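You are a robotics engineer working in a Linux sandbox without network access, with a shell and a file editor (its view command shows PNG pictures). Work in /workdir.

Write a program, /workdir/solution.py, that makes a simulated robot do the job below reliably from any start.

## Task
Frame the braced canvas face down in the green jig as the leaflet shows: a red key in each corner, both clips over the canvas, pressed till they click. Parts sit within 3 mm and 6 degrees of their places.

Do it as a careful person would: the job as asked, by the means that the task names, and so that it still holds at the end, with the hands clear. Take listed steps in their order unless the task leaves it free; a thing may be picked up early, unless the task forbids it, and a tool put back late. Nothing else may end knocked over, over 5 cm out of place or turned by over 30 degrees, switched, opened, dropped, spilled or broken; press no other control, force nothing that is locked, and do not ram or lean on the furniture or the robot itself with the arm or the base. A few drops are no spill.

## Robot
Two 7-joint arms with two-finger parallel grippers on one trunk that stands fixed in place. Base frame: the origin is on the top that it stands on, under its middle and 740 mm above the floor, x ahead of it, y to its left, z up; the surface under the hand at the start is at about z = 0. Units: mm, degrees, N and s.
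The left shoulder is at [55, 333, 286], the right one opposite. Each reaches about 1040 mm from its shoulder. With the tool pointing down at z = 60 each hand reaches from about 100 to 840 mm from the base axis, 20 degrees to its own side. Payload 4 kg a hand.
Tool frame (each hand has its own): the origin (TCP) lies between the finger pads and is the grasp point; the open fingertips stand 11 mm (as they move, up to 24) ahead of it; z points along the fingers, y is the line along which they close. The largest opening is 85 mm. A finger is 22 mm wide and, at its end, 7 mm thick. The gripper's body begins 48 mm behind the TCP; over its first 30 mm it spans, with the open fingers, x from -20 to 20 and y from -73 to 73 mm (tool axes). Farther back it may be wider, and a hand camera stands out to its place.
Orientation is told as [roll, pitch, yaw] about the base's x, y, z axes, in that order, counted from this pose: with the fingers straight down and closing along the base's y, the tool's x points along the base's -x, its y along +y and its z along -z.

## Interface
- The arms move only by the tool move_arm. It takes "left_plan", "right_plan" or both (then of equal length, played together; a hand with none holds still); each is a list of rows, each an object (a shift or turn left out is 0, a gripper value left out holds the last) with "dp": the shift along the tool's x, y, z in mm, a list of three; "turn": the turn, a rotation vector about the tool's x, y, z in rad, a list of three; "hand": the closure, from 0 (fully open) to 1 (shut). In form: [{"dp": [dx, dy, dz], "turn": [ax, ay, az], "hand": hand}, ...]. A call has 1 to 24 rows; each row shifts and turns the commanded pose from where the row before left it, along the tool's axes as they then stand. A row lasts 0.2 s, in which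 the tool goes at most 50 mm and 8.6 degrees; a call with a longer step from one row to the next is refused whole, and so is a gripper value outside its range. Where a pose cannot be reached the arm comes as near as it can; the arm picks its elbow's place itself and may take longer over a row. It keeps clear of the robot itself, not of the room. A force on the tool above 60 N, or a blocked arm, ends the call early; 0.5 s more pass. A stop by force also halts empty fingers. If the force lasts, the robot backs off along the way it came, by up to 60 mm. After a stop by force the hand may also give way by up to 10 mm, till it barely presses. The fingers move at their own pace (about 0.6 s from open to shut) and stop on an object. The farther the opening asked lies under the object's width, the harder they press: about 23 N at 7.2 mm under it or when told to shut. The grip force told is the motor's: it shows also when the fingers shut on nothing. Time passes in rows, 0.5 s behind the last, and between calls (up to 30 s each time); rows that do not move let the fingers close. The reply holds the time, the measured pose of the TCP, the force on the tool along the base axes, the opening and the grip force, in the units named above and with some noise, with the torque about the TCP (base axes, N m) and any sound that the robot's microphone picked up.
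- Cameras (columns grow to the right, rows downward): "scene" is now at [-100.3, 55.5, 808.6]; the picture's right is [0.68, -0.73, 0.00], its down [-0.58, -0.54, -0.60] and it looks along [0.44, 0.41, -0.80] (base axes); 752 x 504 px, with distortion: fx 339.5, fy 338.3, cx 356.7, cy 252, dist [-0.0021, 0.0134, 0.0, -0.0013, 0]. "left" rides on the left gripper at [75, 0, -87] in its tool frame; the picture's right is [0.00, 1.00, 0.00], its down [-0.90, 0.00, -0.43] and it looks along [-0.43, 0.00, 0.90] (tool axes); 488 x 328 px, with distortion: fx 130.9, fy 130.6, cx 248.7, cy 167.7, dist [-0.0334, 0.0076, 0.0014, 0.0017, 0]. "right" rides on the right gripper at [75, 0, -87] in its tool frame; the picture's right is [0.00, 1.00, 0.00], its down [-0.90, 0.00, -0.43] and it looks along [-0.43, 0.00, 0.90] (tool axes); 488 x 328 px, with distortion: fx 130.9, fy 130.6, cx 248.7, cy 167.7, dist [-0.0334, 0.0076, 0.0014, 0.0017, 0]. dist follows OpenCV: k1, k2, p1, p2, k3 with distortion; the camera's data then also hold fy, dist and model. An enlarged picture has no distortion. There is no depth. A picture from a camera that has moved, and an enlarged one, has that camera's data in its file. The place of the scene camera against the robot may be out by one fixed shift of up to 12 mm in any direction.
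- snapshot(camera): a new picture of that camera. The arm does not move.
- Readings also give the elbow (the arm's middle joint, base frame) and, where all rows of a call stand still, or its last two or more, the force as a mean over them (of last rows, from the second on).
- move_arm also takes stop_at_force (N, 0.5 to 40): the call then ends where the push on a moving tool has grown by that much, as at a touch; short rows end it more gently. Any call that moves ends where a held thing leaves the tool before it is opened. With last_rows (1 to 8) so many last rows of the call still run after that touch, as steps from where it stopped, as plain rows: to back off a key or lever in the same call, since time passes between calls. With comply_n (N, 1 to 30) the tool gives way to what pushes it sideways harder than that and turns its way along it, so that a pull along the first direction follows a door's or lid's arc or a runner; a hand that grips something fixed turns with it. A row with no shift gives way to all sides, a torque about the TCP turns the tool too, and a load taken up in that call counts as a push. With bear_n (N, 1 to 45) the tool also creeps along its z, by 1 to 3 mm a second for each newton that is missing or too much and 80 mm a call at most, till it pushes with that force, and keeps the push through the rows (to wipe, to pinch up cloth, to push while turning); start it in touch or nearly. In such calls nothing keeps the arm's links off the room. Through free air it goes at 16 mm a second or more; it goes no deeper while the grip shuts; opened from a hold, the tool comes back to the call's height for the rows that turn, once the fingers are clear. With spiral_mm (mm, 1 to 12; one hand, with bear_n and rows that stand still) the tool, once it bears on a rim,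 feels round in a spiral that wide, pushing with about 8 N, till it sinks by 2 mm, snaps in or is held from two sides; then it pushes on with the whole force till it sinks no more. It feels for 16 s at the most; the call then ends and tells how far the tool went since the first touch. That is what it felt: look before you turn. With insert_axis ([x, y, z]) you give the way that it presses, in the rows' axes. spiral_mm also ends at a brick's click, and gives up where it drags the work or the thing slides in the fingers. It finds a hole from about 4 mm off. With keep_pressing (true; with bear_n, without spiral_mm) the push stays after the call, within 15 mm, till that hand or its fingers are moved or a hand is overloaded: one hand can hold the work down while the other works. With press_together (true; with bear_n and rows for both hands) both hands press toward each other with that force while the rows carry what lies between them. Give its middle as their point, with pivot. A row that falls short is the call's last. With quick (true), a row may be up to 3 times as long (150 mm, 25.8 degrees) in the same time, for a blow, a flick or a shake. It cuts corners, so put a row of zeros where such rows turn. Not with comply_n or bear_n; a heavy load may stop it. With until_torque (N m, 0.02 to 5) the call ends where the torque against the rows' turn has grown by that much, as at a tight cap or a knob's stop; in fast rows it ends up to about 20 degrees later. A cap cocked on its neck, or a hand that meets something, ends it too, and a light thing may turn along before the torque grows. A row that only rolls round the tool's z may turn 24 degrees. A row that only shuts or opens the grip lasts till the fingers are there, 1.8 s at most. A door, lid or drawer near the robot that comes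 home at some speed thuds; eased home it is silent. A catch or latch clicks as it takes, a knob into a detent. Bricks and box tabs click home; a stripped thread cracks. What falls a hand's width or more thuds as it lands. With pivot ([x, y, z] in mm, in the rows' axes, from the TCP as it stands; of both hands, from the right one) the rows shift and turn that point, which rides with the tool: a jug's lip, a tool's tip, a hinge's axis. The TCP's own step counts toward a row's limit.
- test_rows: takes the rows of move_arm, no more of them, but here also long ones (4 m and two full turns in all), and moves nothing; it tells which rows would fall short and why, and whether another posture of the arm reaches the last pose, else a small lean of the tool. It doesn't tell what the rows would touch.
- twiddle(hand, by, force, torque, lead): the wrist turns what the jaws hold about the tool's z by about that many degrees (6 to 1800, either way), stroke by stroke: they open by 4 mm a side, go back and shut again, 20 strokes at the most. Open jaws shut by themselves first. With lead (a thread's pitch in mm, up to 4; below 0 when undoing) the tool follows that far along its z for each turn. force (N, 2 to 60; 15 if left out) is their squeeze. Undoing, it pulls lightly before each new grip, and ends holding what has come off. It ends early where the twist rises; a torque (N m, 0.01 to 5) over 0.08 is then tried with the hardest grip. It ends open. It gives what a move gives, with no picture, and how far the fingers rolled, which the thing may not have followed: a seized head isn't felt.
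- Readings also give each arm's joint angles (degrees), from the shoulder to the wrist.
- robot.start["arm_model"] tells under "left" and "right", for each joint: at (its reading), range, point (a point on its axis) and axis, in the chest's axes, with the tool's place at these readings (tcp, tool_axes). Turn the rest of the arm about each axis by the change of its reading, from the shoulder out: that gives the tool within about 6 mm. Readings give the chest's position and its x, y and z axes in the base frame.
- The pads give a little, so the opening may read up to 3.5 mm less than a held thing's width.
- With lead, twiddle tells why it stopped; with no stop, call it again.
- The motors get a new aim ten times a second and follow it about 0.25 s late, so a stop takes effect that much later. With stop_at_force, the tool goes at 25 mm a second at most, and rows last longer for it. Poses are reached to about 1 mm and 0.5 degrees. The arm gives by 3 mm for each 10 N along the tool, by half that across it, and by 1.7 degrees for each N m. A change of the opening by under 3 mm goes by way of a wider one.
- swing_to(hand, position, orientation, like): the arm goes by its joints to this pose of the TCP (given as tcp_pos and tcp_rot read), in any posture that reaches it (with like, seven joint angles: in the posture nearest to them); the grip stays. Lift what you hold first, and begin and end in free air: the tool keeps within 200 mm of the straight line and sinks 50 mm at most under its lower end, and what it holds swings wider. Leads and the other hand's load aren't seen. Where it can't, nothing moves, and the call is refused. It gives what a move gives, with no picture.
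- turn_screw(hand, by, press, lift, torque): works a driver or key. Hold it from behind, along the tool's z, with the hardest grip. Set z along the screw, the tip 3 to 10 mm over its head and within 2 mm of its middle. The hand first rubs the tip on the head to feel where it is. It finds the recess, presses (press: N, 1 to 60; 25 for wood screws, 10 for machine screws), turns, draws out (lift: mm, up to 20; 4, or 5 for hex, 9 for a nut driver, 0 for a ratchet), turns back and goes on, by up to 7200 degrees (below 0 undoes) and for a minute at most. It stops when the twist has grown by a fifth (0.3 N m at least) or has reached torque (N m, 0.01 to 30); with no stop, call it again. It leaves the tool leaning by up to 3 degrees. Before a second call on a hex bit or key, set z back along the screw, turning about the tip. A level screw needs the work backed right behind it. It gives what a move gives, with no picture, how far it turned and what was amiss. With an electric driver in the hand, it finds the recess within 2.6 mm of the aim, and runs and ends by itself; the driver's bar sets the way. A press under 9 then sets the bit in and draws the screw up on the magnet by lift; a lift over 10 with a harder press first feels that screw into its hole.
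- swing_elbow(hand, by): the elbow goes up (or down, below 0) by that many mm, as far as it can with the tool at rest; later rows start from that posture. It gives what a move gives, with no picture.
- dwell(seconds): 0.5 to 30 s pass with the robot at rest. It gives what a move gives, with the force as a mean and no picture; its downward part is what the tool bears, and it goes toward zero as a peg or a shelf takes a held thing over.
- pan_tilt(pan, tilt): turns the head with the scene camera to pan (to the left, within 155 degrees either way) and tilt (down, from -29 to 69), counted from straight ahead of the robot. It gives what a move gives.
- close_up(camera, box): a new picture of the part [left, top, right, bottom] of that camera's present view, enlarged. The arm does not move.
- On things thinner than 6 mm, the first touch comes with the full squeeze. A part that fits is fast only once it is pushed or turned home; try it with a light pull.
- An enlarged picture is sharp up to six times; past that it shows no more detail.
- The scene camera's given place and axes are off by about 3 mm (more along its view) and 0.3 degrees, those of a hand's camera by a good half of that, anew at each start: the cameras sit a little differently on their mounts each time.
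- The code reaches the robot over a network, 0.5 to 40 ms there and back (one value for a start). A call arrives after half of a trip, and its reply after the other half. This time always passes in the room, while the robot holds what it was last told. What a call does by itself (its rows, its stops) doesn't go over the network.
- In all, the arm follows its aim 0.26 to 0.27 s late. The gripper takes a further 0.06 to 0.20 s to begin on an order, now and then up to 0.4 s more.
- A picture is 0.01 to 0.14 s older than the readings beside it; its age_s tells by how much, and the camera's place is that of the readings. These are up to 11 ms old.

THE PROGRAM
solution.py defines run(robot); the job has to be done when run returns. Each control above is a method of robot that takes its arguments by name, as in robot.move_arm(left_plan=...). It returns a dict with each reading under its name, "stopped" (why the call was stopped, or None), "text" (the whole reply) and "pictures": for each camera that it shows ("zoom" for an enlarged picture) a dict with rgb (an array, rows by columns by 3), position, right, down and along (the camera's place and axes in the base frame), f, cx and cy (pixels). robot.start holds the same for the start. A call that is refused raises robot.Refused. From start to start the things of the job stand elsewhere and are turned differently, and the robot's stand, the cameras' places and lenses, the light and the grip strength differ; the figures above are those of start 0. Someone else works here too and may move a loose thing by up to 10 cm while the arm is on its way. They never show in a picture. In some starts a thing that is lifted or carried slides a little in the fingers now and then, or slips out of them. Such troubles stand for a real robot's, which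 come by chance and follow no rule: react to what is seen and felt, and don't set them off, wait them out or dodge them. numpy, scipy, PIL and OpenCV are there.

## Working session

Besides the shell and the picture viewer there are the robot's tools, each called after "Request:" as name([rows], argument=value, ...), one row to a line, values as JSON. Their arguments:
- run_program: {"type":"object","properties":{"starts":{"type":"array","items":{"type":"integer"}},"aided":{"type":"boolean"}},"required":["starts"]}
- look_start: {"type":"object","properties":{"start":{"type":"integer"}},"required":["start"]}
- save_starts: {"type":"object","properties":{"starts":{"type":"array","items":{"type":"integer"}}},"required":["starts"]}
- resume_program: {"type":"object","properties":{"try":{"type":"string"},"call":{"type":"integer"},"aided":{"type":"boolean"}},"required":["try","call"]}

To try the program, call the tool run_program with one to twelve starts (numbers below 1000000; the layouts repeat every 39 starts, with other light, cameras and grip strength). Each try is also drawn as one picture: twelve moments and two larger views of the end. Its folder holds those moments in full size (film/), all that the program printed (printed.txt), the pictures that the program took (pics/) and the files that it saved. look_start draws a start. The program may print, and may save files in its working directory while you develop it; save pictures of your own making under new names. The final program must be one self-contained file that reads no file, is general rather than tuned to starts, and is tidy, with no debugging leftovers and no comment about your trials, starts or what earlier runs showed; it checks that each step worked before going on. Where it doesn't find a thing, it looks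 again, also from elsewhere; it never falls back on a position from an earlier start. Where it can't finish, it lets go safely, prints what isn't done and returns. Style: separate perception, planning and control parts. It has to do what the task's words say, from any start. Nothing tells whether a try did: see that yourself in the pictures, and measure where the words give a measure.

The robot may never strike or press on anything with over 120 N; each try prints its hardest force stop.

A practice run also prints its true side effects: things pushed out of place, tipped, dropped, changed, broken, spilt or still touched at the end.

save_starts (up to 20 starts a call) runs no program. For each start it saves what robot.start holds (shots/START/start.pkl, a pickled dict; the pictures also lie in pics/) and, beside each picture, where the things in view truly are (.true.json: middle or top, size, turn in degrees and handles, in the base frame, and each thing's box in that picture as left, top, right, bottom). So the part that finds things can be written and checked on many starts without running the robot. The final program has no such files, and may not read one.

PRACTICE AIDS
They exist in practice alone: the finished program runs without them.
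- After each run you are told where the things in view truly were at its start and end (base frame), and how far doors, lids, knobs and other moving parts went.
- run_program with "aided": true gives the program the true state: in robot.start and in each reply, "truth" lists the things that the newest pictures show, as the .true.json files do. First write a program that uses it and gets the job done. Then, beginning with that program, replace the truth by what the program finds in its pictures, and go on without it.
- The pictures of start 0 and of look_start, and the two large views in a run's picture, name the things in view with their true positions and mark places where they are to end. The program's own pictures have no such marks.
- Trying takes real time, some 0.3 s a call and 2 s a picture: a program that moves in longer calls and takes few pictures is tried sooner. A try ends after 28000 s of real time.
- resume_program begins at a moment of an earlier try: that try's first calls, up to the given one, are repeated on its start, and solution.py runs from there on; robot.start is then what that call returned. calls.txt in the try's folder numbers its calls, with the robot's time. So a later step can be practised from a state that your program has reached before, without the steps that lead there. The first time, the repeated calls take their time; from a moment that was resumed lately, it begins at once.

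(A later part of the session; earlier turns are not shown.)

View /workdir/view/a.png

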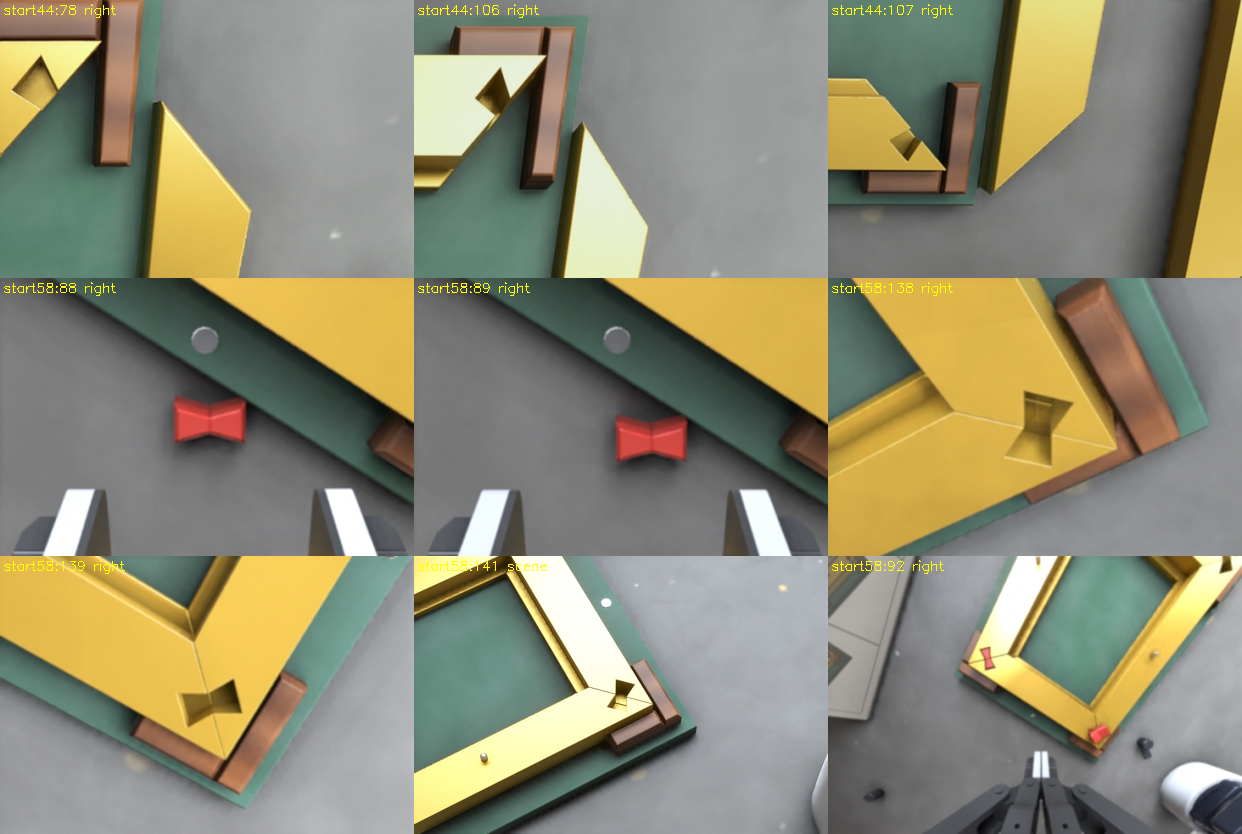

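```bash
cd /workdir && for d in runs/018_* runs/019_* runs/020_*; do awk -v d=$d '/PLAN/{p=$0; sub(/.*PLAN /,"",p); p=substr(p,1,13)} /  grip /{g++} /left the tool/&&/STOPPED/{s=s" ["p"]"} /inhand/{x=$0; sub(/.*\(/,"",x); split(x,a,/[ |]/); if (a[3]>3) t=t" "substr(p,1,5)a[3]} END{print d, "grips",g, s, "| slides", t}' $d/trace.txt; done; grep -h -A6 "open 0" runs/020_start49/trace.txt | cut -c1-170; grep -h Setback runs/020_start{43,45,49,54,57}/trace.txt | cut -c1-150
```

```text
runs/018_start3 grips 15  | slides 
runs/018_start44 grips 11  | slides  long 10.4
runs/018_start45 grips   | slides 
runs/018_start47 grips 15  [long moulding] | slides 
runs/018_start49 grips 13  [key right (32] | slides 
runs/018_start50 grips 11  [long moulding] [key right (43] | slides  long 7.9
runs/018_start52 grips   | slides 
runs/018_start58 grips 14  | slides  key r10.9 key r12.2 key r3.9
runs/019_start0 grips 14  [key left (454] | slides 
runs/019_start42 grips 8  | slides  long 5.0
runs/019_start45 grips 23  | slides  key l9.1
runs/019_start47 grips 15  [key right (31] [key1 right (3] [canvas right ] | slides  short5.1 canva3.4
runs/020_start42 grips 8  | slides 
runs/020_start43 grips 15  [short mouldin] [key left (473] [canvas left (] [clip left (71] | slides 
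runs/020_start44 grips 5  [short mouldin] | slides 
runs/020_start45 grips 12  | slides  key l9.2
runs/020_start49 grips 13  [key right (28] [key right (29] | slides 
runs/020_start54 grips 12  | slides 
runs/020_start57 grips 11  | slides  clip 4.6
runs/020_start58 grips 9  [key right (28] [key right (27] | slides 
[ 109| 65] PLAN long moulding left (339.0 530.6 0.0|-167.1) -> None (339.0 500.6 0.0|-167.1) lean -12 gc 1.0 open 0 cost 2.1 20.6s
[ 136| 70]   rec long moulding OK (339.2 530.9 -0.4|-167.1) d (-0.2 -0.3 -0.4|-0.0) 0.89:0.80 0.72  [42, 43, 44]
[ 145| 74]   dragged to (339.0 500.6 0.0|-167.1)
[ 145| 74] PLAN long moulding left (339.0 500.6 0.0|-167.1) -> 1 (376.5 -1.1 12.0|89.8) lean 0 gc 0.0 open 52 cost 1.9 0.7s
[ 150| 79]   rec long moulding OK (339.6 504.5 -0.2|-166.0) d (-1.4 -3.7 -0.2|1.1) 0.93:0.73 0.80  [45, 46, 47]
[ 156| 82]   grip 34.0 F 25 err [ 0.1 -0.2  0. ]
[ 161| 86]   inhand long moulding 0.87:0.78 (-0.2 0.1 2.3|0.1 -0.6 0.1) [48, 49]
[ 187|128] Setback: stopped (left hand): the held thing left the tool; the commanded pose is now the measured one
[ 300|198] Setback: the fingers closed to 0 mm at a key
[ 305|201] Setback: a key is not where it was seen
[ 354|233] Setback: stopped (left hand): the held thing left the tool; the commanded pose is now the measured one
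[ 488|321] Setback: stopped (left hand): the held thing left the tool; the commanded pose is now the measured one
[ 540|361] Setback: stopped (left hand): the held thing left the tool; the commanded pose is now the measured one
[ 132| 69] Setback: the fingers came down on something at a long moulding
[ 139| 73] Setback: a long moulding is not where it was seen
[ 397|225] Setback: the fingers closed to 0 mm at a key
[ 419|232] Setback: stopped in row 3 (right hand): the held thing left the tool; the commanded pose is now the measured one
[ 438|251] Setback: stopped (right hand): the held thing left the tool; the commanded pose is now the measured one
[ 128| 63] Setback: the fingers closed to 0 mm at a long moulding
[ 131| 68] Setback: a long moulding is not where it was seen
```

```bash
cd /workdir; wc -l src/*.py; cat tools/build.sh
```

```text
   271 src/00_head.py
   201 src/10_models.py
   295 src/20_fit.py
    84 src/30_search.py
   148 src/35_world.py
   130 src/40_recognition.py
   138 src/50_kinematics.py
   450 src/60_planning.py
   140 src/70_control.py
   115 src/75_eyes.py
   304 src/77_mover.py
   332 src/80_job.py
  2608 total
#!/bin/bash
# usage: build.sh [final | "python prelude"]
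cd /workdir
if [ "$1" = final ]; then cat src/*.py > solution.py; else (cat src/*.py; echo "$1"; cat tools/debug.py) > solution.py; fi
python3 -c "import ast;ast.parse(open('solution.py').read())" && python3 -m pyflakes solution.py 2>/dev/null | head
```

```bash
cd /workdir; cat src/00_head.py src/10_models.py
```

```text
"""Frames the braced canvas in the green jig, in the order of the leaflet.

Layout of this file: geometry, part models, perception, planning, control, the job.
Lengths are in mm and angles in radians; a pose is a 4 x 4 matrix.
"""
import itertools
import re
from dataclasses import dataclass, replace
from functools import cached_property, lru_cache

import cv2
import numpy as np
from scipy import fft, ndimage
from scipy.optimize import linprog
from scipy.sparse.csgraph import dijkstra
from scipy.spatial import ConvexHull
from scipy.spatial.distance import cdist
from scipy.spatial.transform import Rotation

DEG = np.pi / 180
UP = np.array([0.0, 0.0, 1.0])


class Trouble(Exception):
    """A step did not work out; the message tells why."""


class Hopeless(Trouble):
    """Trying again would not help."""


# ======================================================================================
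# Geometry
# ======================================================================================

def rigid(shift=(0, 0, 0), turn=(0, 0, 0)):
    """The pose with this shift and this rotation vector."""
    pose = np.eye(4)
    pose[:3, :3] = Rotation.from_rotvec(turn).as_matrix()
    pose[:3, 3] = shift
    return pose


def flat(x, y, z=0.0, yaw=0.0):
    """A level pose."""
    return rigid((x, y, z), (0, 0, yaw))


def shifted(pose, by):
    """The pose moved along the base axes."""
    return rigid(by) @ pose


def inverse(pose):
    return np.linalg.inv(pose)


def apply(pose, points):
    return np.asarray(points, float) @ pose[:3, :3].T + pose[:3, 3]


def place_of(pose):
    return pose[:3, 3]


def yaw_of(pose):
    return np.arctan2(pose[1, 0], pose[0, 0])


def turn_of(pose):
    return Rotation.from_matrix(pose[:3, :3]).as_rotvec()


def levelled(pose, z):
    return flat(pose[0, 3], pose[1, 3], z, yaw_of(pose))


def gap_between(a, b):
    """Distance and angle between two poses."""
    return norm(place_of(a) - place_of(b)), norm(turn_of(inverse(a) @ b))


def norm(vectors):
    return np.linalg.norm(vectors, axis=-1)


def unit(vectors):
    return vectors / np.maximum(norm(vectors), 1e-9)[..., None]


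def wrap(angle):
    return (angle + np.pi) % (2 * np.pi) - np.pi


def at_height(outline, z):
    return np.c_[outline, np.full(len(outline), float(z))]


def rectangle(x0, x1, y0, y1):
    x0, x1 = sorted((x0, x1))
    y0, y1 = sorted((y0, y1))
    return np.array([(x0, y0), (x1, y0), (x1, y1), (x0, y1)], float)


def circle(radius, x=0.0, y=0.0, corners=24):
    angles = np.arange(corners) * 2 * np.pi / corners
    return np.c_[x + radius * np.cos(angles), y + radius * np.sin(angles)]


def inset(outline, by):
    """An anticlockwise outline with each side moved inward."""
    along = unit(np.roll(outline, -1, 0) - outline)
    inward = np.c_[-along[:, 1], along[:, 0]]
    before = np.roll(inward, 1, 0)
    return outline + by * (inward + before) / (1 + (inward * before).sum(1))[:, None]


def prism(outline, z0, z1):
    return np.vstack([at_height(outline, z0), at_height(outline, z1)])


class Solid:
    """A convex body, kept as the planes that bound it."""

    def __init__(self, corners, planes=None):
        self.corners = np.asarray(corners, float)
        if planes is None:
            planes = np.unique(ConvexHull(self.corners).equations.round(5), axis=0)
        self.planes = planes

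    def moved(self, pose):
        return Solid(apply(pose, self.corners), self.planes @ inverse(pose))

    def grown(self, by):
        return Solid(self.corners, self.planes - [0, 0, 0, by])

    def points(self, spacing):
        """Points on the lines between the corners."""
        points = np.vstack([np.linspace(a, b, int(norm(b - a) / spacing) + 2)
                            for a, b in itertools.combinations(self.corners, 2)])
        _, kept = np.unique(np.round(points / spacing), axis=0, return_index=True)
        return np.vstack([self.corners, points[kept]])

    def distance(self, points):
        """A lower bound of the distance to the points; below 0 inside."""
        return (points @ self.planes[:, :3].T + self.planes[:, 3]).max(-1)

    def top(self, points):
        """How high the body reaches over each point; 0 beside it."""
        roof = self.planes[self.planes[:, 2] > 0.1]
        z = (-(points[:, :2] @ roof[:, :2].T + roof[:, 3]) / roof[:, 2]).min(1)
        return np.where(self.distance(np.c_[points[:, :2], z]) < 0.01, z, 0)

    def hides(self, points, eye):
        """Whether the body stands between each point and the eye."""
        start = points @ self.planes[:, :3].T + self.planes[:, 3]
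        rate = (self.planes[:, :3] @ eye + self.planes[:, 3]) - start
        rate = np.where(np.abs(rate) < 1e-9, 1e-9, rate)
        crossing = -start / rate
        enter = np.where(rate < 0, crossing, 0).max(1)
        leave = np.where(rate > 0, crossing, 1).min(1)
        return np.maximum(enter, 0) < np.minimum(leave, 1)


class Balls:
    """A body made of balls."""

    def __init__(self, centres, radii):
        self.centres = np.asarray(centres, float)
        self.radii = np.broadcast_to(radii, len(self.centres))

    @classmethod
    def along(cls, start, end, radius):
        count = int(2 * norm(np.subtract(end, start)) / radius) + 2
        return cls(np.linspace(start, end, count), radius)

    @classmethod
    def joined(cls, bodies):
        return cls(np.vstack([body.centres for body in bodies]), np.hstack([body.radii for body in bodies]))

    def distance(self, points):
        return (cdist(points.reshape(-1, 3), self.centres) - self.radii).min(1).reshape(points.shape[:-1])

    def hides(self, points, eye):
        rays, centres = points - eye, self.centres - eye
        length = norm(rays)[:, None]
        ahead = (rays / length) @ centres.T
        nearest = ahead.clip(0, length)
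        return np.any((centres ** 2).sum(1) - 2 * nearest * ahead + nearest ** 2 < self.radii ** 2, 1)


class Shape:
    """What a camera sees of a thing (edges) and what it takes up (solids)."""

    def __init__(self, cue, period=2 * np.pi):
        self.cue = cue                      # the colour measure in which its edges show
        self.period = period                # the turn about z after which it looks the same
        self.details = []                   # (point, radius): the places worth a close look
        self.telling = 1.0                  # the share of that radius within which its edges tell it from others
        self.plan = []                      # (outline, height): what it is sought by from above
        self.edges = np.zeros((0, 4, 3))    # two ends and the normals of the two faces
        self.sharp = np.zeros(0, bool)      # shows also where it is no part of the silhouette
        self.solids = []

    def add_edges(self, a, b, normal_a, normal_b, sharp):
        rows = np.stack(np.broadcast_arrays(a, b, normal_a, normal_b), 1)
        self.edges = np.concatenate([self.edges, rows])
        self.sharp = np.r_[self.sharp, np.full(len(rows), sharp)]

    def add_mark(self, outline, z, closed=True):
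        """An outline on a face that looks up."""
        ring = at_height(outline, z)
        ends = (ring, np.roll(ring, -1, 0)) if closed else (ring[:-1], ring[1:])
        self.add_edges(*ends, UP, UP, True)

    def add_tower(self, levels, sharp=(), convex=True):
        """A body through (outline, height) levels, from the bottom up."""
        rings = [at_height(outline, z) for outline, z in levels]
        sides = [unit(np.cross(np.roll(low, -1, 0) - low, high - low))
                 for low, high in zip(rings, rings[1:])]
        faces = [-UP] + sides + [UP]
        for i, ring in enumerate(rings):
            self.add_edges(ring, np.roll(ring, -1, 0), faces[i], faces[i + 1], i in sharp)
        for low, high, side in zip(rings, rings[1:], sides):
            self.add_edges(low, high, np.roll(side, 1, 0), side, False)
        if convex:
            self.solids.append(Solid(np.vstack(rings)))

    def toppled(self, middle, *turns):
        """The same thing as it lies after these turns, with its point `middle` over the origin."""
        pose = rigid(-np.array(middle))
        for turn in turns:
            pose = rigid(turn=np.multiply(turn, DEG)) @ pose
        pose = shifted(pose, -self.corners_at(pose)[:, 2].min() * UP)
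        shape = Shape(self.cue, self.period)
        shape.edges = np.concatenate([apply(pose, self.edges[:, :2]), self.edges[:, 2:] @ pose[:3, :3].T], 1)
        shape.sharp, shape.solids = self.sharp, self.solids_at(pose)
        shape.details = [(apply(pose, point), radius) for point, radius in self.details]
        for corners in (solid.corners for solid in shape.solids):
            shape.plan.append((corners[ConvexHull(corners[:, :2]).vertices, :2], corners[:, 2].mean().round()))
        return shape

    @cached_property
    def radius(self):
        return norm(self.corners_at(np.eye(4))[:, :2]).max()

    @property
    def small(self):
        """Whether it has to be seen enlarged to be sure of it."""
        return self.radius < 50

    @property
    def like_turns(self):
        """The turns about z after which it looks the same."""
        return [flat(0, 0, 0, yaw) for yaw in np.arange(0, 2 * np.pi, self.period)]

    @cached_property
    def skin(self):
        """Points all over the shape, no more than a few mm apart."""
        return np.vstack([solid.points(self.radius / 10 + 2) for solid in self.solids])

    def gap_between(self, a, b):
        """Distance and turn between two level poses, leaving out turns after which it looks the same."""
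        repeats = 2 * np.pi / self.period
        return norm(place_of(a) - place_of(b)), abs(wrap(repeats * (yaw_of(a) - yaw_of(b)))) / repeats

    def solids_at(self, pose):
        return [solid.moved(pose) for solid in self.solids]

    def corners_at(self, pose):
        return apply(pose, np.vstack([solid.corners for solid in self.solids]))


# ======================================================================================
# Part models. Each part's origin is on its underside, with z up as it lies in the frame.
# ======================================================================================

BOARD_HALF = (147.4, 121.5)     # the jig's board; x runs along the long mouldings
BOARD_TOP = 12.0
NEST_HALF = (124.9, 99.7)       # the inner faces of its corner blocks
BLOCK_WIDTH, BLOCK_REACH, BLOCK_HEIGHT = 14.0, 40.0, 12.7
BLOCK_BEVEL = (2.0, 3.6)        # inward, downward
SCREW_X, SCREW_RADIUS = 139.0, 4.0

FRAME_HALF = (123.9, 98.5)      # half the lengths of the long and the short mouldings
MOULDING_WIDTH, MOULDING_HEIGHT = 34.0, 22.0
FRAME_TOP = BOARD_TOP + MOULDING_HEIGHT
LIP_WIDTH, LIP_HEIGHT = 7.0, 6.5
POCKET_ALONG = 24.0             # from the tip of a mitre to the middle of its pocket
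POCKET = (11.2, 7.0, 4.0)       # reach from the mitre, half width there, half width at the mitre
POCKET_DEPTH = 15.5
PIN_Y, PIN_RADIUS, PIN_HEIGHT = 3.0, 2.5, 7.0

KEY = (10.9, 6.1, 3.35)         # half length, half width at the ends, half width at the waist
KEY_HEIGHT = 15.0
KEY_BEVEL = (1.2, 2.2)          # inward, along the height; it is the same either way up

CANVAS_HALF, CANVAS_HEIGHT = (88.9, 63.5), 14.8
CANVAS_BAR, BRACE_WIDTH, CLOTH = 20.0, 17.8, 1.0

CLIP_RADIUS, CLIP_HEIGHT, CLIP_BEVEL = 7.75, 15.6, 0.45
TONGUE = (30.4, 5.7, 2.0)       # reach along y, half width, thickness

LEAFLET = (210.0, 145.0, 265.0, 193.0)      # half width, lean of the top edge, height, depth

QUADRANTS = ((1, 1), (-1, 1), (-1, -1), (1, -1))


def jig_shape():
    shape = Shape("green", np.pi)
    (bx, by), (nx, ny) = BOARD_HALF, NEST_HALF
    board = rectangle(-bx, bx, -by, by)
    shape.add_tower([(board, 0), (board, BOARD_TOP)])
    shape.plan = [(board, BOARD_TOP)]
    shape.details = [((sx * nx, sy * ny, BOARD_TOP), 48) for sx, sy in QUADRANTS]
    top = BOARD_TOP + BLOCK_HEIGHT
    for sx, sy in QUADRANTS:
        across = rectangle(sx * nx, sx * (nx + BLOCK_WIDTH),
                           sy * (ny - BLOCK_REACH), sy * (ny + BLOCK_WIDTH))
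        along = rectangle(sx * (nx - BLOCK_REACH), sx * nx, sy * ny, sy * (ny + BLOCK_WIDTH))
        for block in (across, along):
            shape.add_tower([(block, BOARD_TOP), (block, top - BLOCK_BEVEL[1]),
                             (inset(block, BLOCK_BEVEL[0]), top)])
    for x in (-SCREW_X, SCREW_X):
        shape.add_mark(circle(SCREW_RADIUS, x, corners=16), BOARD_TOP + 0.3)
    return shape


def mitred(half_length, width):
    """Outline of a moulding whose outer face is at y = -MOULDING_WIDTH / 2."""
    y = -MOULDING_WIDTH / 2
    return np.array([(-half_length, y), (half_length, y),
                     (half_length - width, y + width), (width - half_length, y + width)])


def moulding_shape(half_length, with_pin):
    shape = Shape("any")
    body = mitred(half_length, MOULDING_WIDTH)
    foot = mitred(half_length, MOULDING_WIDTH + LIP_WIDTH)
    reach, wide, narrow = POCKET
    along, inward = np.array([-1, 1]) / 2 ** 0.5, np.array([-1, -1]) / 2 ** 0.5
    pocket = np.array([body[1] + (POCKET_ALONG + a) * along + b * inward
                       for a, b in ((-narrow, 0), (-wide, reach), (wide, reach), (narrow, 0))])
    end = np.vstack([body[1], pocket, body[2]])
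    top = np.vstack([end, end[::-1] * [-1, 1]])
    shape.add_mark(top, MOULDING_HEIGHT)
    shape.plan = [(top, MOULDING_HEIGHT)]
    shape.details = [((s * (half_length - 20), 0, MOULDING_HEIGHT), 38) for s in (-1, 1)]
    shape.telling = 0.44
    shape.solids += [Solid(prism(body, 0, MOULDING_HEIGHT)), Solid(prism(foot, 0, LIP_HEIGHT))]
    if with_pin:
        pin = circle(PIN_RADIUS, 0, PIN_Y, corners=8)
        shape.solids.append(Solid(prism(pin, MOULDING_HEIGHT, MOULDING_HEIGHT + PIN_HEIGHT)))
    return shape


def key_shape():
    shape = Shape("red", np.pi)
    a, b, c = KEY
    bow = np.array([(a, -b), (a, b), (0, c), (-a, b), (-a, -b), (0, -c)])
    face, bevel = inset(bow, KEY_BEVEL[0]), KEY_BEVEL[1]
    levels = [(face, 0), (bow, bevel), (bow, KEY_HEIGHT - bevel), (face, KEY_HEIGHT)]
    shape.add_tower(levels, convex=False)
    shape.plan = [(bow, KEY_HEIGHT / 2)]
    shape.details = [((0, 0, KEY_HEIGHT), 26)]
    for wing in ([0, 1, 2, 5], [2, 3, 4, 5]):
        shape.solids.append(Solid(np.vstack([at_height(o[wing], z) for o, z in levels])))
    return shape


def canvas_shape():
    shape = Shape("any", np.pi)
    (cx, cy), bar, brace = CANVAS_HALF, CANVAS_BAR, BRACE_WIDTH / 2
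    outer, inner = rectangle(-cx, cx, -cy, cy), rectangle(bar - cx, cx - bar, bar - cy, cy - bar)
    shape.plan = [(outline, CANVAS_HEIGHT) for outline in
                  (outer, inner, rectangle(-brace, brace, bar - cy, cy - bar))]
    shape.details = [((sx * (cx - bar), sy * (cy - bar), CANVAS_HEIGHT), 45) for sx, sy in QUADRANTS]
    shape.add_mark(outer, CANVAS_HEIGHT)
    shape.add_mark(inner, CANVAS_HEIGHT)
    shape.solids.append(Solid(prism(outer, 0, CLOTH)))
    shape.solids.append(Solid(prism(rectangle(-brace, brace, -cy, cy), 0, CANVAS_HEIGHT)))
    for s in (-1, 1):
        shape.add_mark(np.array([(s * brace, bar - cy), (s * brace, cy - bar)]), CANVAS_HEIGHT, False)
        for outline in (rectangle(s * cx, s * (cx - bar), -cy, cy),
                        rectangle(-cx, cx, s * cy, s * (cy - bar))):
            shape.solids.append(Solid(prism(outline, 0, CANVAS_HEIGHT)))
    return shape


def clip_shape():
    shape = Shape("dark")
    knob = circle(CLIP_RADIUS, corners=32)
    shape.add_tower([(knob, 0), (knob, CLIP_HEIGHT - CLIP_BEVEL), (inset(knob, CLIP_BEVEL), CLIP_HEIGHT)], sharp=(2,))
    reach, half, thickness = TONGUE
    tongue = rectangle(-half, half, 4, reach)
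    shape.add_tower([(tongue, 0.3), (tongue, thickness)])
    shape.plan = [(knob, CLIP_HEIGHT), (rectangle(-half, half, CLIP_RADIUS, reach), thickness)]
    shape.details = [((0, 10, 5), 32)]
    return shape


def leaflet_shape():
    """A board that leans back, away from its foot edge along x, with a prop behind it."""
    shape = Shape("any")
    half, lean, height, depth = LEAFLET
    face = np.array([(-half, 0, 0), (half, 0, 0), (half, lean, height), (-half, lean, height)])
    normal = unit(np.array([0, -height, lean]))
    shape.add_edges(face, np.roll(face, -1, 0), normal, normal, True)
    shape.solids.append(Solid(np.vstack([face, (-half, depth, 0), (half, depth, 0)])))
    return shape


JIG, STANDING_LEAFLET = jig_shape(), leaflet_shape()
SHAPES = {"long moulding": moulding_shape(FRAME_HALF[0], True),
          "short moulding": moulding_shape(FRAME_HALF[1], False),
          "canvas": canvas_shape(), "key": key_shape(), "clip": clip_shape()}

# Toppled parts. A quarter turn about y that lifts their +x end sets them up again, or a step toward it.
KEY_MIDDLE, CLIP_MIDDLE = (0, 0, KEY_HEIGHT / 2), (0, 0, CLIP_HEIGHT / 2)
KEY_ON_SIDE = SHAPES["key"].toppled(KEY_MIDDLE, (0, 0, 90), (0, 90, 0))
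KEY_ON_END = SHAPES["key"].toppled(KEY_MIDDLE, (0, 90, 0))
CLIPS_ON_SIDE = [SHAPES["clip"].toppled(CLIP_MIDDLE, (0, 0, yaw), (0, 90, 0)) for yaw in (-3.7, 183.7)]
CLIP_ON_TOP = SHAPES["clip"].toppled(CLIP_MIDDLE, (0, 180, 0), (0, 0, -90))
TOPPLED = {"key": [KEY_ON_SIDE, KEY_ON_END], "clip": CLIPS_ON_SIDE + [CLIP_ON_TOP]}
LIES = {kind: [shape] + TOPPLED.get(kind, []) for kind, shape in SHAPES.items()}


def frame_places():
    """For each kind of part, in the order of the leaflet, its places in the jig."""
    x, y = np.subtract(FRAME_HALF, MOULDING_WIDTH / 2)
    key_x, key_y = np.subtract(FRAME_HALF, POCKET_ALONG / 2 ** 0.5)
    long_ones = [flat(0, -y, BOARD_TOP), flat(0, y, BOARD_TOP, np.pi)]
    return {"long moulding": long_ones,
            "short moulding": [flat(s * x, 0, BOARD_TOP, s * np.pi / 2) for s in (-1, 1)],
            "key": [flat(sx * key_x, sy * key_y, FRAME_TOP - POCKET_DEPTH, -sx * sy * np.pi / 4)
                    for sx, sy in QUADRANTS],
            "canvas": [flat(0, 0, BOARD_TOP + LIP_HEIGHT)],
            "clip": [pose @ flat(0, PIN_Y, MOULDING_HEIGHT) for pose in long_ones]}


PLACES = frame_places()
CARRIERS = {"key": 2, "canvas": 4, "clip": 1}       # on how many mouldings a part rests

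# The gripper, in the tool frame.
FULL_OPENING = 85.3
PAD_HALF_WIDTH, PAD_THICKNESS, PAD_LENGTH = 11.0, 7.0, 38.0


def fingertip(opening):
    """How far the fingertips stand ahead of the TCP; they ride on a parallel linkage."""
    return np.sqrt(57.15 ** 2 - (opening / 2 - 4.9) ** 2) - 32.9


@lru_cache(maxsize=None)
def gripper_solids(opening):
    """The body, the palm, and each finger's pad, back and links."""
    tip, inner = fingertip(opening), opening / 2
    solids = [Solid(prism(rectangle(-38, 38, -43, 43), -142, -62)),
              Solid(prism(rectangle(-20, 20, -30, 30), -62, -48))]
    for s in (-1, 1):
        def slice_at(z, half, y0, y1):
            return at_height(rectangle(-half, half, s * y0, s * y1), z)
        root = tip - PAD_LENGTH
        solids += [
            Solid(np.vstack([slice_at(z, PAD_HALF_WIDTH, inner, inner + PAD_THICKNESS)
                             for z in (root, tip)])),
            Solid(np.vstack([slice_at(z, 8, inner + 2, inner + 15) for z in (root, tip - 7)])),
            Solid(np.vstack([slice_at(root + 4, 19, inner, inner + 18),
                             slice_at(root - 18, 19, max(inner - 18, 0), inner + 34),
                             slice_at(-62, 19, 0, 66 + opening / 12),
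                             slice_at(-85, 19, 0, 66 + opening / 12)]))]
    return solids
```

```bash
cd /workdir; cat src/20_fit.py src/30_search.py
```

```text
# ======================================================================================
# Perception, part 1: pictures, and fitting a thing's edges to them
# ======================================================================================

ALL_MOVES = np.eye(6)                   # twists: shifts along and turns about x, y, z
LEVEL_MOVES = ALL_MOVES[[0, 1, 5]]      # those of a thing that lies on a surface


def camera_pose(picture):
    """The pose whose columns are the picture's right, down and along."""
    axes = np.column_stack([picture["right"], picture["down"], picture["along"]])
    return rigid(picture["position"], Rotation.from_matrix(axes).as_rotvec())


class View:
    """A picture, the pose it was taken from, and the bodies that stood in the way."""

    def __init__(self, picture, pose, occluders=()):
        self.rgb = np.asarray(picture["rgb"])
        self.size = np.array(self.rgb.shape[1::-1])
        self.focal = np.array([picture["f"], picture.get("fy", picture["f"])])
        self.centre = np.array([picture["cx"], picture["cy"]]) - 0.5
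        self.pose = pose
        self.occluders = list(occluders)
        self._images = {}

    @property
    def eye(self):
        return place_of(self.pose)

    def project(self, points):
        """Pixels of the points; far outside the picture for those behind the camera."""
        local = (np.asarray(points, float) - self.eye) @ self.pose[:3, :3]
        depth = local[..., 2:]
        return np.where(depth > 5, local[..., :2] / np.maximum(depth, 5), 9.0).clip(-9, 9) * self.focal + self.centre

    def contains(self, pixels, border=0):
        return np.all((pixels >= border) & (pixels <= self.size - 1 - border), -1)

    def unhidden(self, points, others=(), among=None):
        seen = np.ones(len(points), bool) if among is None else among
        for body in itertools.chain(self.occluders, others):
            if not seen.any():
                break
            seen[seen] = ~body.hides(points[seen], self.eye)
        return seen

    def sees(self, points, border=0, others=()):
        return self.unhidden(points, others, self.contains(self.project(points), border))

    def pixels_per_mm(self, points):
        return self.focal[0] / np.maximum((points - self.eye) @ self.pose[:3, 2], 20)

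    def colours(self, points):
        return sample(self.rgb.astype(np.float32), self.project(points))

    def cue(self, name):
        if name not in self._images:
            self._images[name] = colour_cue(self.rgb, name)
        return self._images[name]

    def edge_field(self, name, blur):
        key = name, round(blur, 1)
        if key not in self._images:
            self._images[key] = edge_field(self.cue(name), key[1])
        return self._images[key]


def sample(image, pixels):
    """Bilinear values of an image at an array of (column, row)."""
    grid = np.asarray(pixels, np.float32).reshape(len(pixels), -1, 2)
    values = cv2.remap(image, grid[..., 0], grid[..., 1], cv2.INTER_LINEAR, borderMode=cv2.BORDER_REPLICATE)
    return values.reshape(pixels.shape[:-1] + (-1,))


def colour_cue(rgb, name):
    """Channels, free of the overall brightness, in which a kind of edge stands out."""
    image = cv2.GaussianBlur(rgb.astype(np.float32), (0, 0), 0.6)
    r, g, b = np.moveaxis(image, -1, 0)
    grey = (r + g + b) / 3
    level = cv2.GaussianBlur(grey, (0, 0), 6) + 12
    if name == "red":
        channels = [np.maximum(r - 1.25 * g - 4, 0) / level]
    elif name == "green":
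        channels = [2.5 * (g - r) / level]
    elif name == "dark":
        channels = [np.log(grey + 8), 3 * cv2.GaussianBlur(np.log((b + 8) / (r + 8)), (0, 0), 1)]
    else:
        channels = [grey / level, 0.7 * (r - b) / level]
    return np.stack(channels, -1)


def edge_field(cue, blur, valid=np.s_[:]):
    """At each pixel, the direction across an edge (doubled angle) times its strength from 0 to 1."""
    gx, gy = (cv2.Sobel(cue, cv2.CV_32F, *order, scale=1 / 8).reshape(cue.shape) for order in ((1, 0), (0, 1)))
    tensor = np.stack([(gx * gx - gy * gy).sum(-1), 2 * (gx * gy).sum(-1), (gx * gx + gy * gy).sum(-1)], -1)
    tensor = cv2.GaussianBlur(tensor, (0, 0), 0.8)
    energy = tensor[..., 2]
    grain = max(6 * float(np.median(energy[valid].ravel()[::7])), 0.012 ** 2)
    scale = energy + grain + 0.5 * cv2.GaussianBlur(energy, (0, 0), 4)
    return cv2.GaussianBlur(tensor[..., :2] / scale[..., None], (0, 0), blur) * float(np.sqrt(1 + blur * blur / 2))


class EdgePoints:
    """Points along those edges of a shape that one view shows."""

    def __init__(self, shape, pose, view, others=(), spacing=6.0):
        a, b, normal_a, normal_b = np.moveaxis(shape.edges, 1, 0)
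        to_eye = apply(inverse(pose), view.eye) - (a + b) / 2
        front_a, front_b = (normal_a * to_eye).sum(1) > 0, (normal_b * to_eye).sum(1) > 0
        shown = (front_a != front_b) | (shape.sharp & front_a & front_b)
        a, b = a[shown], b[shown]
        pixels = norm(b - a) * view.focal[0] / norm(to_eye[shown])
        counts = np.clip(np.round(pixels / spacing), 1, 150).astype(int)
        edge = np.repeat(np.arange(len(a)), counts)
        share = (np.arange(len(edge)) - (np.cumsum(counts) - counts)[edge] + 0.5) / counts[edge]
        points = apply(pose, a[edge] + share[:, None] * (b - a)[edge])
        along = view.project(points + 0.1 * unit(b - a)[edge] @ pose[:3, :3].T) - view.project(points)
        own = [solid.grown(-0.15) for solid in shape.solids_at(pose)]
        keep = view.sees(points, 4, itertools.chain(own, others))
        keep &= norm(along) > 0.03 * view.pixels_per_mm(points)
        self.view, self.points = view, points[keep]
        self.pixels = view.project(self.points)
        self.along = unit(along[keep])
        self.across = self.along[:, ::-1] * [-1, 1]

    def __len__(self):
        return len(self.points)

    def flow(self, twists, pivot):
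        """Pixel motion (point, twist, 2) for each unit twist about the pivot."""
        step = 1e-3 * (twists[:, :3] + np.cross(twists[:, 3:], self.points[:, None] - pivot))
        return (self.view.project(self.points[:, None] + step) - self.pixels[:, None]) * 1e3

    def rates(self, twists, pivot):
        """The part of that motion which goes across the edges."""
        return np.einsum("ntk,nk->nt", self.flow(twists, pivot), self.across)

    def match(self, cue, reach):
        """Offset across each edge, in pixels, to the best step near it, and how clear that is."""
        offsets = np.arange(-reach - 2, reach + 2.01, 0.5)
        lines = self.pixels[:, None] + offsets[:, None] * self.across[:, None]
        profile = sum(sample(self.view.cue(cue), lines + t * self.along[:, None]) for t in range(-2, 3)) / 5
        energy = (np.gradient(profile, 0.5, axis=1) ** 2).sum(-1)
        strength = np.sqrt(ndimage.gaussian_filter1d(energy, 2.0 if cue == "dark" else 1.0, axis=1))
        is_peak = strength >= ndimage.maximum_filter1d(strength, 3, axis=1)
        is_peak[:, :2] = is_peak[:, -2:] = False
        best = np.argmax(strength * is_peak * np.exp(-0.5 * (offsets / reach) ** 2), 1).clip(1, len(offsets) - 2)
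        rows = np.arange(len(best))
        before, peak, after = (strength[rows, best + i] for i in (-1, 0, 1))
        offset = offsets[best] + 0.25 * (before - after) / np.minimum(before - 2 * peak + after, -1e-9)
        clarity = is_peak[rows, best] * peak ** 2 / (peak ** 2 + 0.015 ** 2)
        return np.where(clarity > 0, offset, 0), clarity

    def doubled_angle(self):
        nx, ny = self.across.T
        return np.c_[nx * nx - ny * ny, 2 * nx * ny]

    def agreement(self, cue):
        """For each point: near 1 if the picture has an edge that runs the same way there, about 0 if not."""
        return (sample(self.view.edge_field(cue, 1.0), self.pixels[:, None])[:, 0] * self.doubled_angle()).sum(1)


def edges_in(views, shape, pose, others=()):
    return [sight for sight in (EdgePoints(shape, pose, view, others) for view in views) if len(sight)]


@dataclass
class Fit:
    """A thing's pose, its edge points that were in sight (in its own frame), and how well the pictures show each."""
    shape: Shape
    pose: np.ndarray
    points: np.ndarray
    found: np.ndarray

    @classmethod
    def judged(cls, shape, pose, views, others=()):
        sights = edges_in(views, shape, pose, others)
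        points = np.vstack([np.zeros((0, 3))] + [sight.points for sight in sights])
        found = np.hstack([[]] + [sight.agreement(shape.cue) for sight in sights])
        return cls(shape, pose, apply(inverse(pose), points), found)

    @property
    def score(self):
        return self.found.sum() / (len(self.found) + 3)

    @property
    def detail_scores(self):
        """The scores of those of the shape's details that were in sight."""
        near = [norm(self.points - point) < self.shape.telling * radius for point, radius in self.shape.details]
        return [self.found[chosen].sum() / (chosen.sum() + 3) for chosen in near if chosen.sum() > 12]


def twisted(pose, twist, pivot):
    return rigid(pivot + twist[:3], twist[3:]) @ shifted(pose, -pivot)


def in_axes(frame, twists):
    """Twists given in the axes of a frame, in base axes."""
    return (twists.reshape(-1, 3) @ frame[:3, :3].T).reshape(-1, 6)


def vote(shape, pose, views, reach, turns, others=(), steps=8, twists=LEVEL_MOVES):
    """The pose whose edges the views bear out best, over a grid of two shifts and the turns."""
    step = reach / steps
    axis = np.arange(-steps, steps + 1) * step
    shifts = np.stack(np.meshgrid(axis, axis), -1).reshape(-1, 2).astype(np.float32)
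    best = (-np.inf, pose)
    for turn in turns:
        turned = twisted(pose, turn * twists[2], place_of(pose))
        total, count = np.zeros(len(shifts)), 8
        for view in views:
            blur = float(np.clip(0.5 * step * view.pixels_per_mm(place_of(pose)), 1, 12))
            found = EdgePoints(shape, turned, view, others, spacing=max(5, 2 * blur))
            if len(found):
                moved = found.pixels[:, None] + shifts @ found.flow(twists[:2], place_of(pose))
                values = sample(view.edge_field(shape.cue, blur), moved) * view.contains(moved)[..., None]
                total += np.einsum("nsk,nk->s", values, found.doubled_angle())
                count += len(found)
        i = np.argmax(total - 1e-6 * norm(shifts))
        if total[i] / count - 1e-6 * abs(turn) > best[0]:
            best = (total[i] / count - 1e-6 * abs(turn), shifted(turned, shifts[i] @ twists[:2, :3]))
    return best[1]


def robust_step(rates, offset, clarity, width, slack, moved):
    """The step that best explains the edges' offsets; `slack` is how far each unknown may be out."""
    step = np.zeros(len(slack))
    for _ in range(5):
        weight = clarity / (1 + ((offset - rates @ step) / (0.4 * width)) ** 2) ** 2 / 4
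        normal = rates.T @ (weight[:, None] * rates) + np.diag(1 / slack ** 2)
        step = np.linalg.solve(normal, rates.T @ (weight * offset) - moved / slack ** 2)
    return step


def refine(shape, pose, views, others=(), twists=LEVEL_MOVES, slack=(5.0, 5.0, 0.1), reach=6.0):
    """Moves the pose by the twists till its edges lie on those in the views."""
    pivot, moved = place_of(pose), np.zeros(len(twists))
    for width in (reach, 0.6 * reach, max(0.35 * reach, 2.0), 2.0, 2.0):
        sights = edges_in(views, shape, pose, others)
        if not sights:
            break
        offset, clarity = np.hstack([sight.match(shape.cue, width) for sight in sights])
        rates = np.vstack([sight.rates(twists, pivot) for sight in sights])
        step = robust_step(rates, offset, clarity, width, np.array(slack), moved)
        moved += step
        pose = twisted(pose, step @ twists, pivot)
    return Fit.judged(shape, pose, views, others)


def align(shape, pose, views, reach, turn, others=(), twists=LEVEL_MOVES):
    """Votes from coarse to fine within `reach` and `turn` of the pose."""
    scale = max(view.pixels_per_mm(place_of(pose)) for view in views)
    while True:
        step = max(reach / 8, 1.5 / scale)
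        count = int(np.ceil(turn * shape.radius / (2 * step)))
        pose = vote(shape, pose, views, reach, np.linspace(-turn, turn, 2 * count + 1), others,
                    max(1, round(reach / step)), twists)
        if step * scale < 3.5:
            return pose
        reach, turn = 2.5 * step, min(turn, 4 * step / shape.radius)


def locate(shape, pose, views, reach, turn, others=(), height=0.0, tilt=0.0):
    """Where a thing is that is within `reach` and `turn` about z of the pose; it may be out in height and tilt too."""
    slack = np.array([5.0, 5.0, height, tilt, tilt, 0.1])
    pose = align(shape, pose, views, reach, turn, others)
    return refine(shape, pose, views, others, ALL_MOVES[slack > 0], slack[slack > 0])


def fit_mount(shape, pose, views, others=()):
    """How a hand camera sits on its mount, from its views of a level thing at several turns of the hand.

    Gives the correction of the camera's pose, which the views have then taken on, and the thing's fit.
    """
    slack = np.r_[8, 8, 0.1, np.full(3, 2.0), np.full(3, 0.4 * DEG)]
    correction, moved = np.eye(4), np.zeros(9)
    for width in (14, 10, 7, 5, 3, 2, 2, 2):
        sights = edges_in(views, shape, pose, others)
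        if not sights:
            break
        offset, clarity = np.hstack([sight.match(shape.cue, width) for sight in sights])
        rates = np.vstack([np.c_[sight.rates(LEVEL_MOVES, place_of(pose)),
                                 -sight.rates(in_axes(sight.view.pose, ALL_MOVES), sight.view.eye)]
                           for sight in sights])
        step = robust_step(rates, offset, clarity, width, slack, moved)
        moved += step
        pose = twisted(pose, step[:3] @ LEVEL_MOVES, place_of(pose))
        change = rigid(step[3:6], step[6:])
        correction = correction @ change
        for view in views:
            view.pose = view.pose @ change
    return correction, Fit.judged(shape, pose, views, others)


# ======================================================================================
# Perception, part 2: searching the table from above
# ======================================================================================

class Chart:
    """A grid over a level area, onto which views are laid."""

    def __init__(self, frame, low, high, cell):
        self.frame, self.cell = frame @ flat(*low), cell
        self.size = np.ceil(np.subtract(high, low) / cell).astype(int)

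    def points(self, cells, z):
        return apply(self.frame, at_height(np.asarray(cells) * self.cell, z))

    def laid(self, view, image, z):
        """The image of a view as seen from above at height z, and how much each cell of it counts."""
        to_camera = inverse(view.pose) @ self.frame @ flat(0, 0, z) @ np.diag([self.cell, self.cell, 1, 1])
        lens = np.array([(view.focal[0], 0, view.centre[0]), (0, view.focal[1], view.centre[1]), (0, 0, 1)])
        coarse = np.maximum(self.size // 6, 2)
        axes = [(np.arange(n) + 0.5) * size / n - 0.5 for n, size in zip(coarse, self.size)]
        points = self.points(np.stack(np.meshgrid(*axes), -1).reshape(-1, 2), z)
        seen = view.sees(points, border=3)
        if not seen.any():
            return None, None
        detail = self.cell * view.focal[0] / norm(points - view.eye)
        blur = 0.4 * np.median(detail[seen])
        image = cv2.warpPerspective(cv2.GaussianBlur(image, (0, 0), blur), lens @ to_camera[:3, [0, 1, 3]],
                                    tuple(self.size), flags=cv2.INTER_LINEAR | cv2.WARP_INVERSE_MAP,
                                    borderMode=cv2.BORDER_REPLICATE)
        weight = (seen * np.minimum(detail, 1) ** 2).reshape(coarse[::-1]).astype(np.float32)
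        return image.reshape(*self.size[::-1], -1), cv2.resize(weight, tuple(self.size))

    def edges(self, views, cue, z, blur):
        """The edge field of all views together, as complex numbers."""
        total, weights = np.zeros((*self.size[::-1], 2), np.float32), np.float32(1e-3)
        for view in views:
            image, weight = self.laid(view, view.cue(cue), z)
            if image is not None:
                x, y, w, h = cv2.boundingRect((weight > 0).astype(np.uint8))
                part = np.s_[y:y + h, x:x + w]
                total[part] += weight[part][..., None] * edge_field(image[part], blur, weight[part] > 0)
                weights = weights + weight
        return (total[..., 0] + 1j * total[..., 1]) / weights

    def matches(self, shape, views, count, z=0.0):
        """The level poses, best first, at which the shape's plan agrees with the edges in the views."""
        radius = max(norm(outline).max() for outline, _ in shape.plan)
        padded = [fft.next_fast_len(int(n + radius / self.cell)) for n in self.size[::-1]]
        layers = {}
        for outline, height in shape.plan:
            layers.setdefault(height, []).append(along_outline(outline, self.cell))
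        layers = [(fft.fft2(self.edges(views, shape.cue, z + height, 1.2), padded), *np.hstack(parts))
                  for height, parts in layers.items()]
        total = sum(len(places) for _, places, _ in layers)
        best, best_yaw = np.full(padded, -1, np.float32), np.zeros(padded, np.float32)
        for yaw in np.linspace(0, shape.period, int(shape.period * radius / self.cell / 2.5), endpoint=False):
            spectrum = 0
            for edges, places, directions in layers:
                cells, stencil = places * np.exp(1j * yaw) / self.cell, np.zeros(padded, np.complex64)
                np.add.at(stencil, (np.round(cells.imag).astype(int), np.round(cells.real).astype(int)),
                          -(directions * np.exp(1j * yaw)) ** 2)
                spectrum = spectrum + edges * fft.fft2(stencil).conj()
            score = fft.ifft2(spectrum).real / total
            best_yaw[score > best] = yaw
            best = np.maximum(best, score)
        best = best[:self.size[1], :self.size[0]].copy()
        found = []
        for _ in range(count):
            row, column = np.unravel_index(np.argmax(best), best.shape)
            pose = self.frame @ flat(column * self.cell, row * self.cell, z, best_yaw[row, column])
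            found.append((float(best[row, column]), pose))
            cv2.circle(best, (int(column), int(row)), int(16 / self.cell), -1, -1)
        return found


def along_outline(outline, spacing):
    """Places and directions along a closed outline, as complex numbers."""
    ring = np.r_[outline, outline[:1]] @ [1, 1j]
    run = np.r_[0, np.cumsum(np.abs(np.diff(ring)))]
    at = np.arange(spacing / 2, run[-1], spacing)
    sides = np.diff(ring)[np.searchsorted(run, at) - 1]
    return np.array([np.interp(at, run, ring), sides / np.abs(sides)])
```

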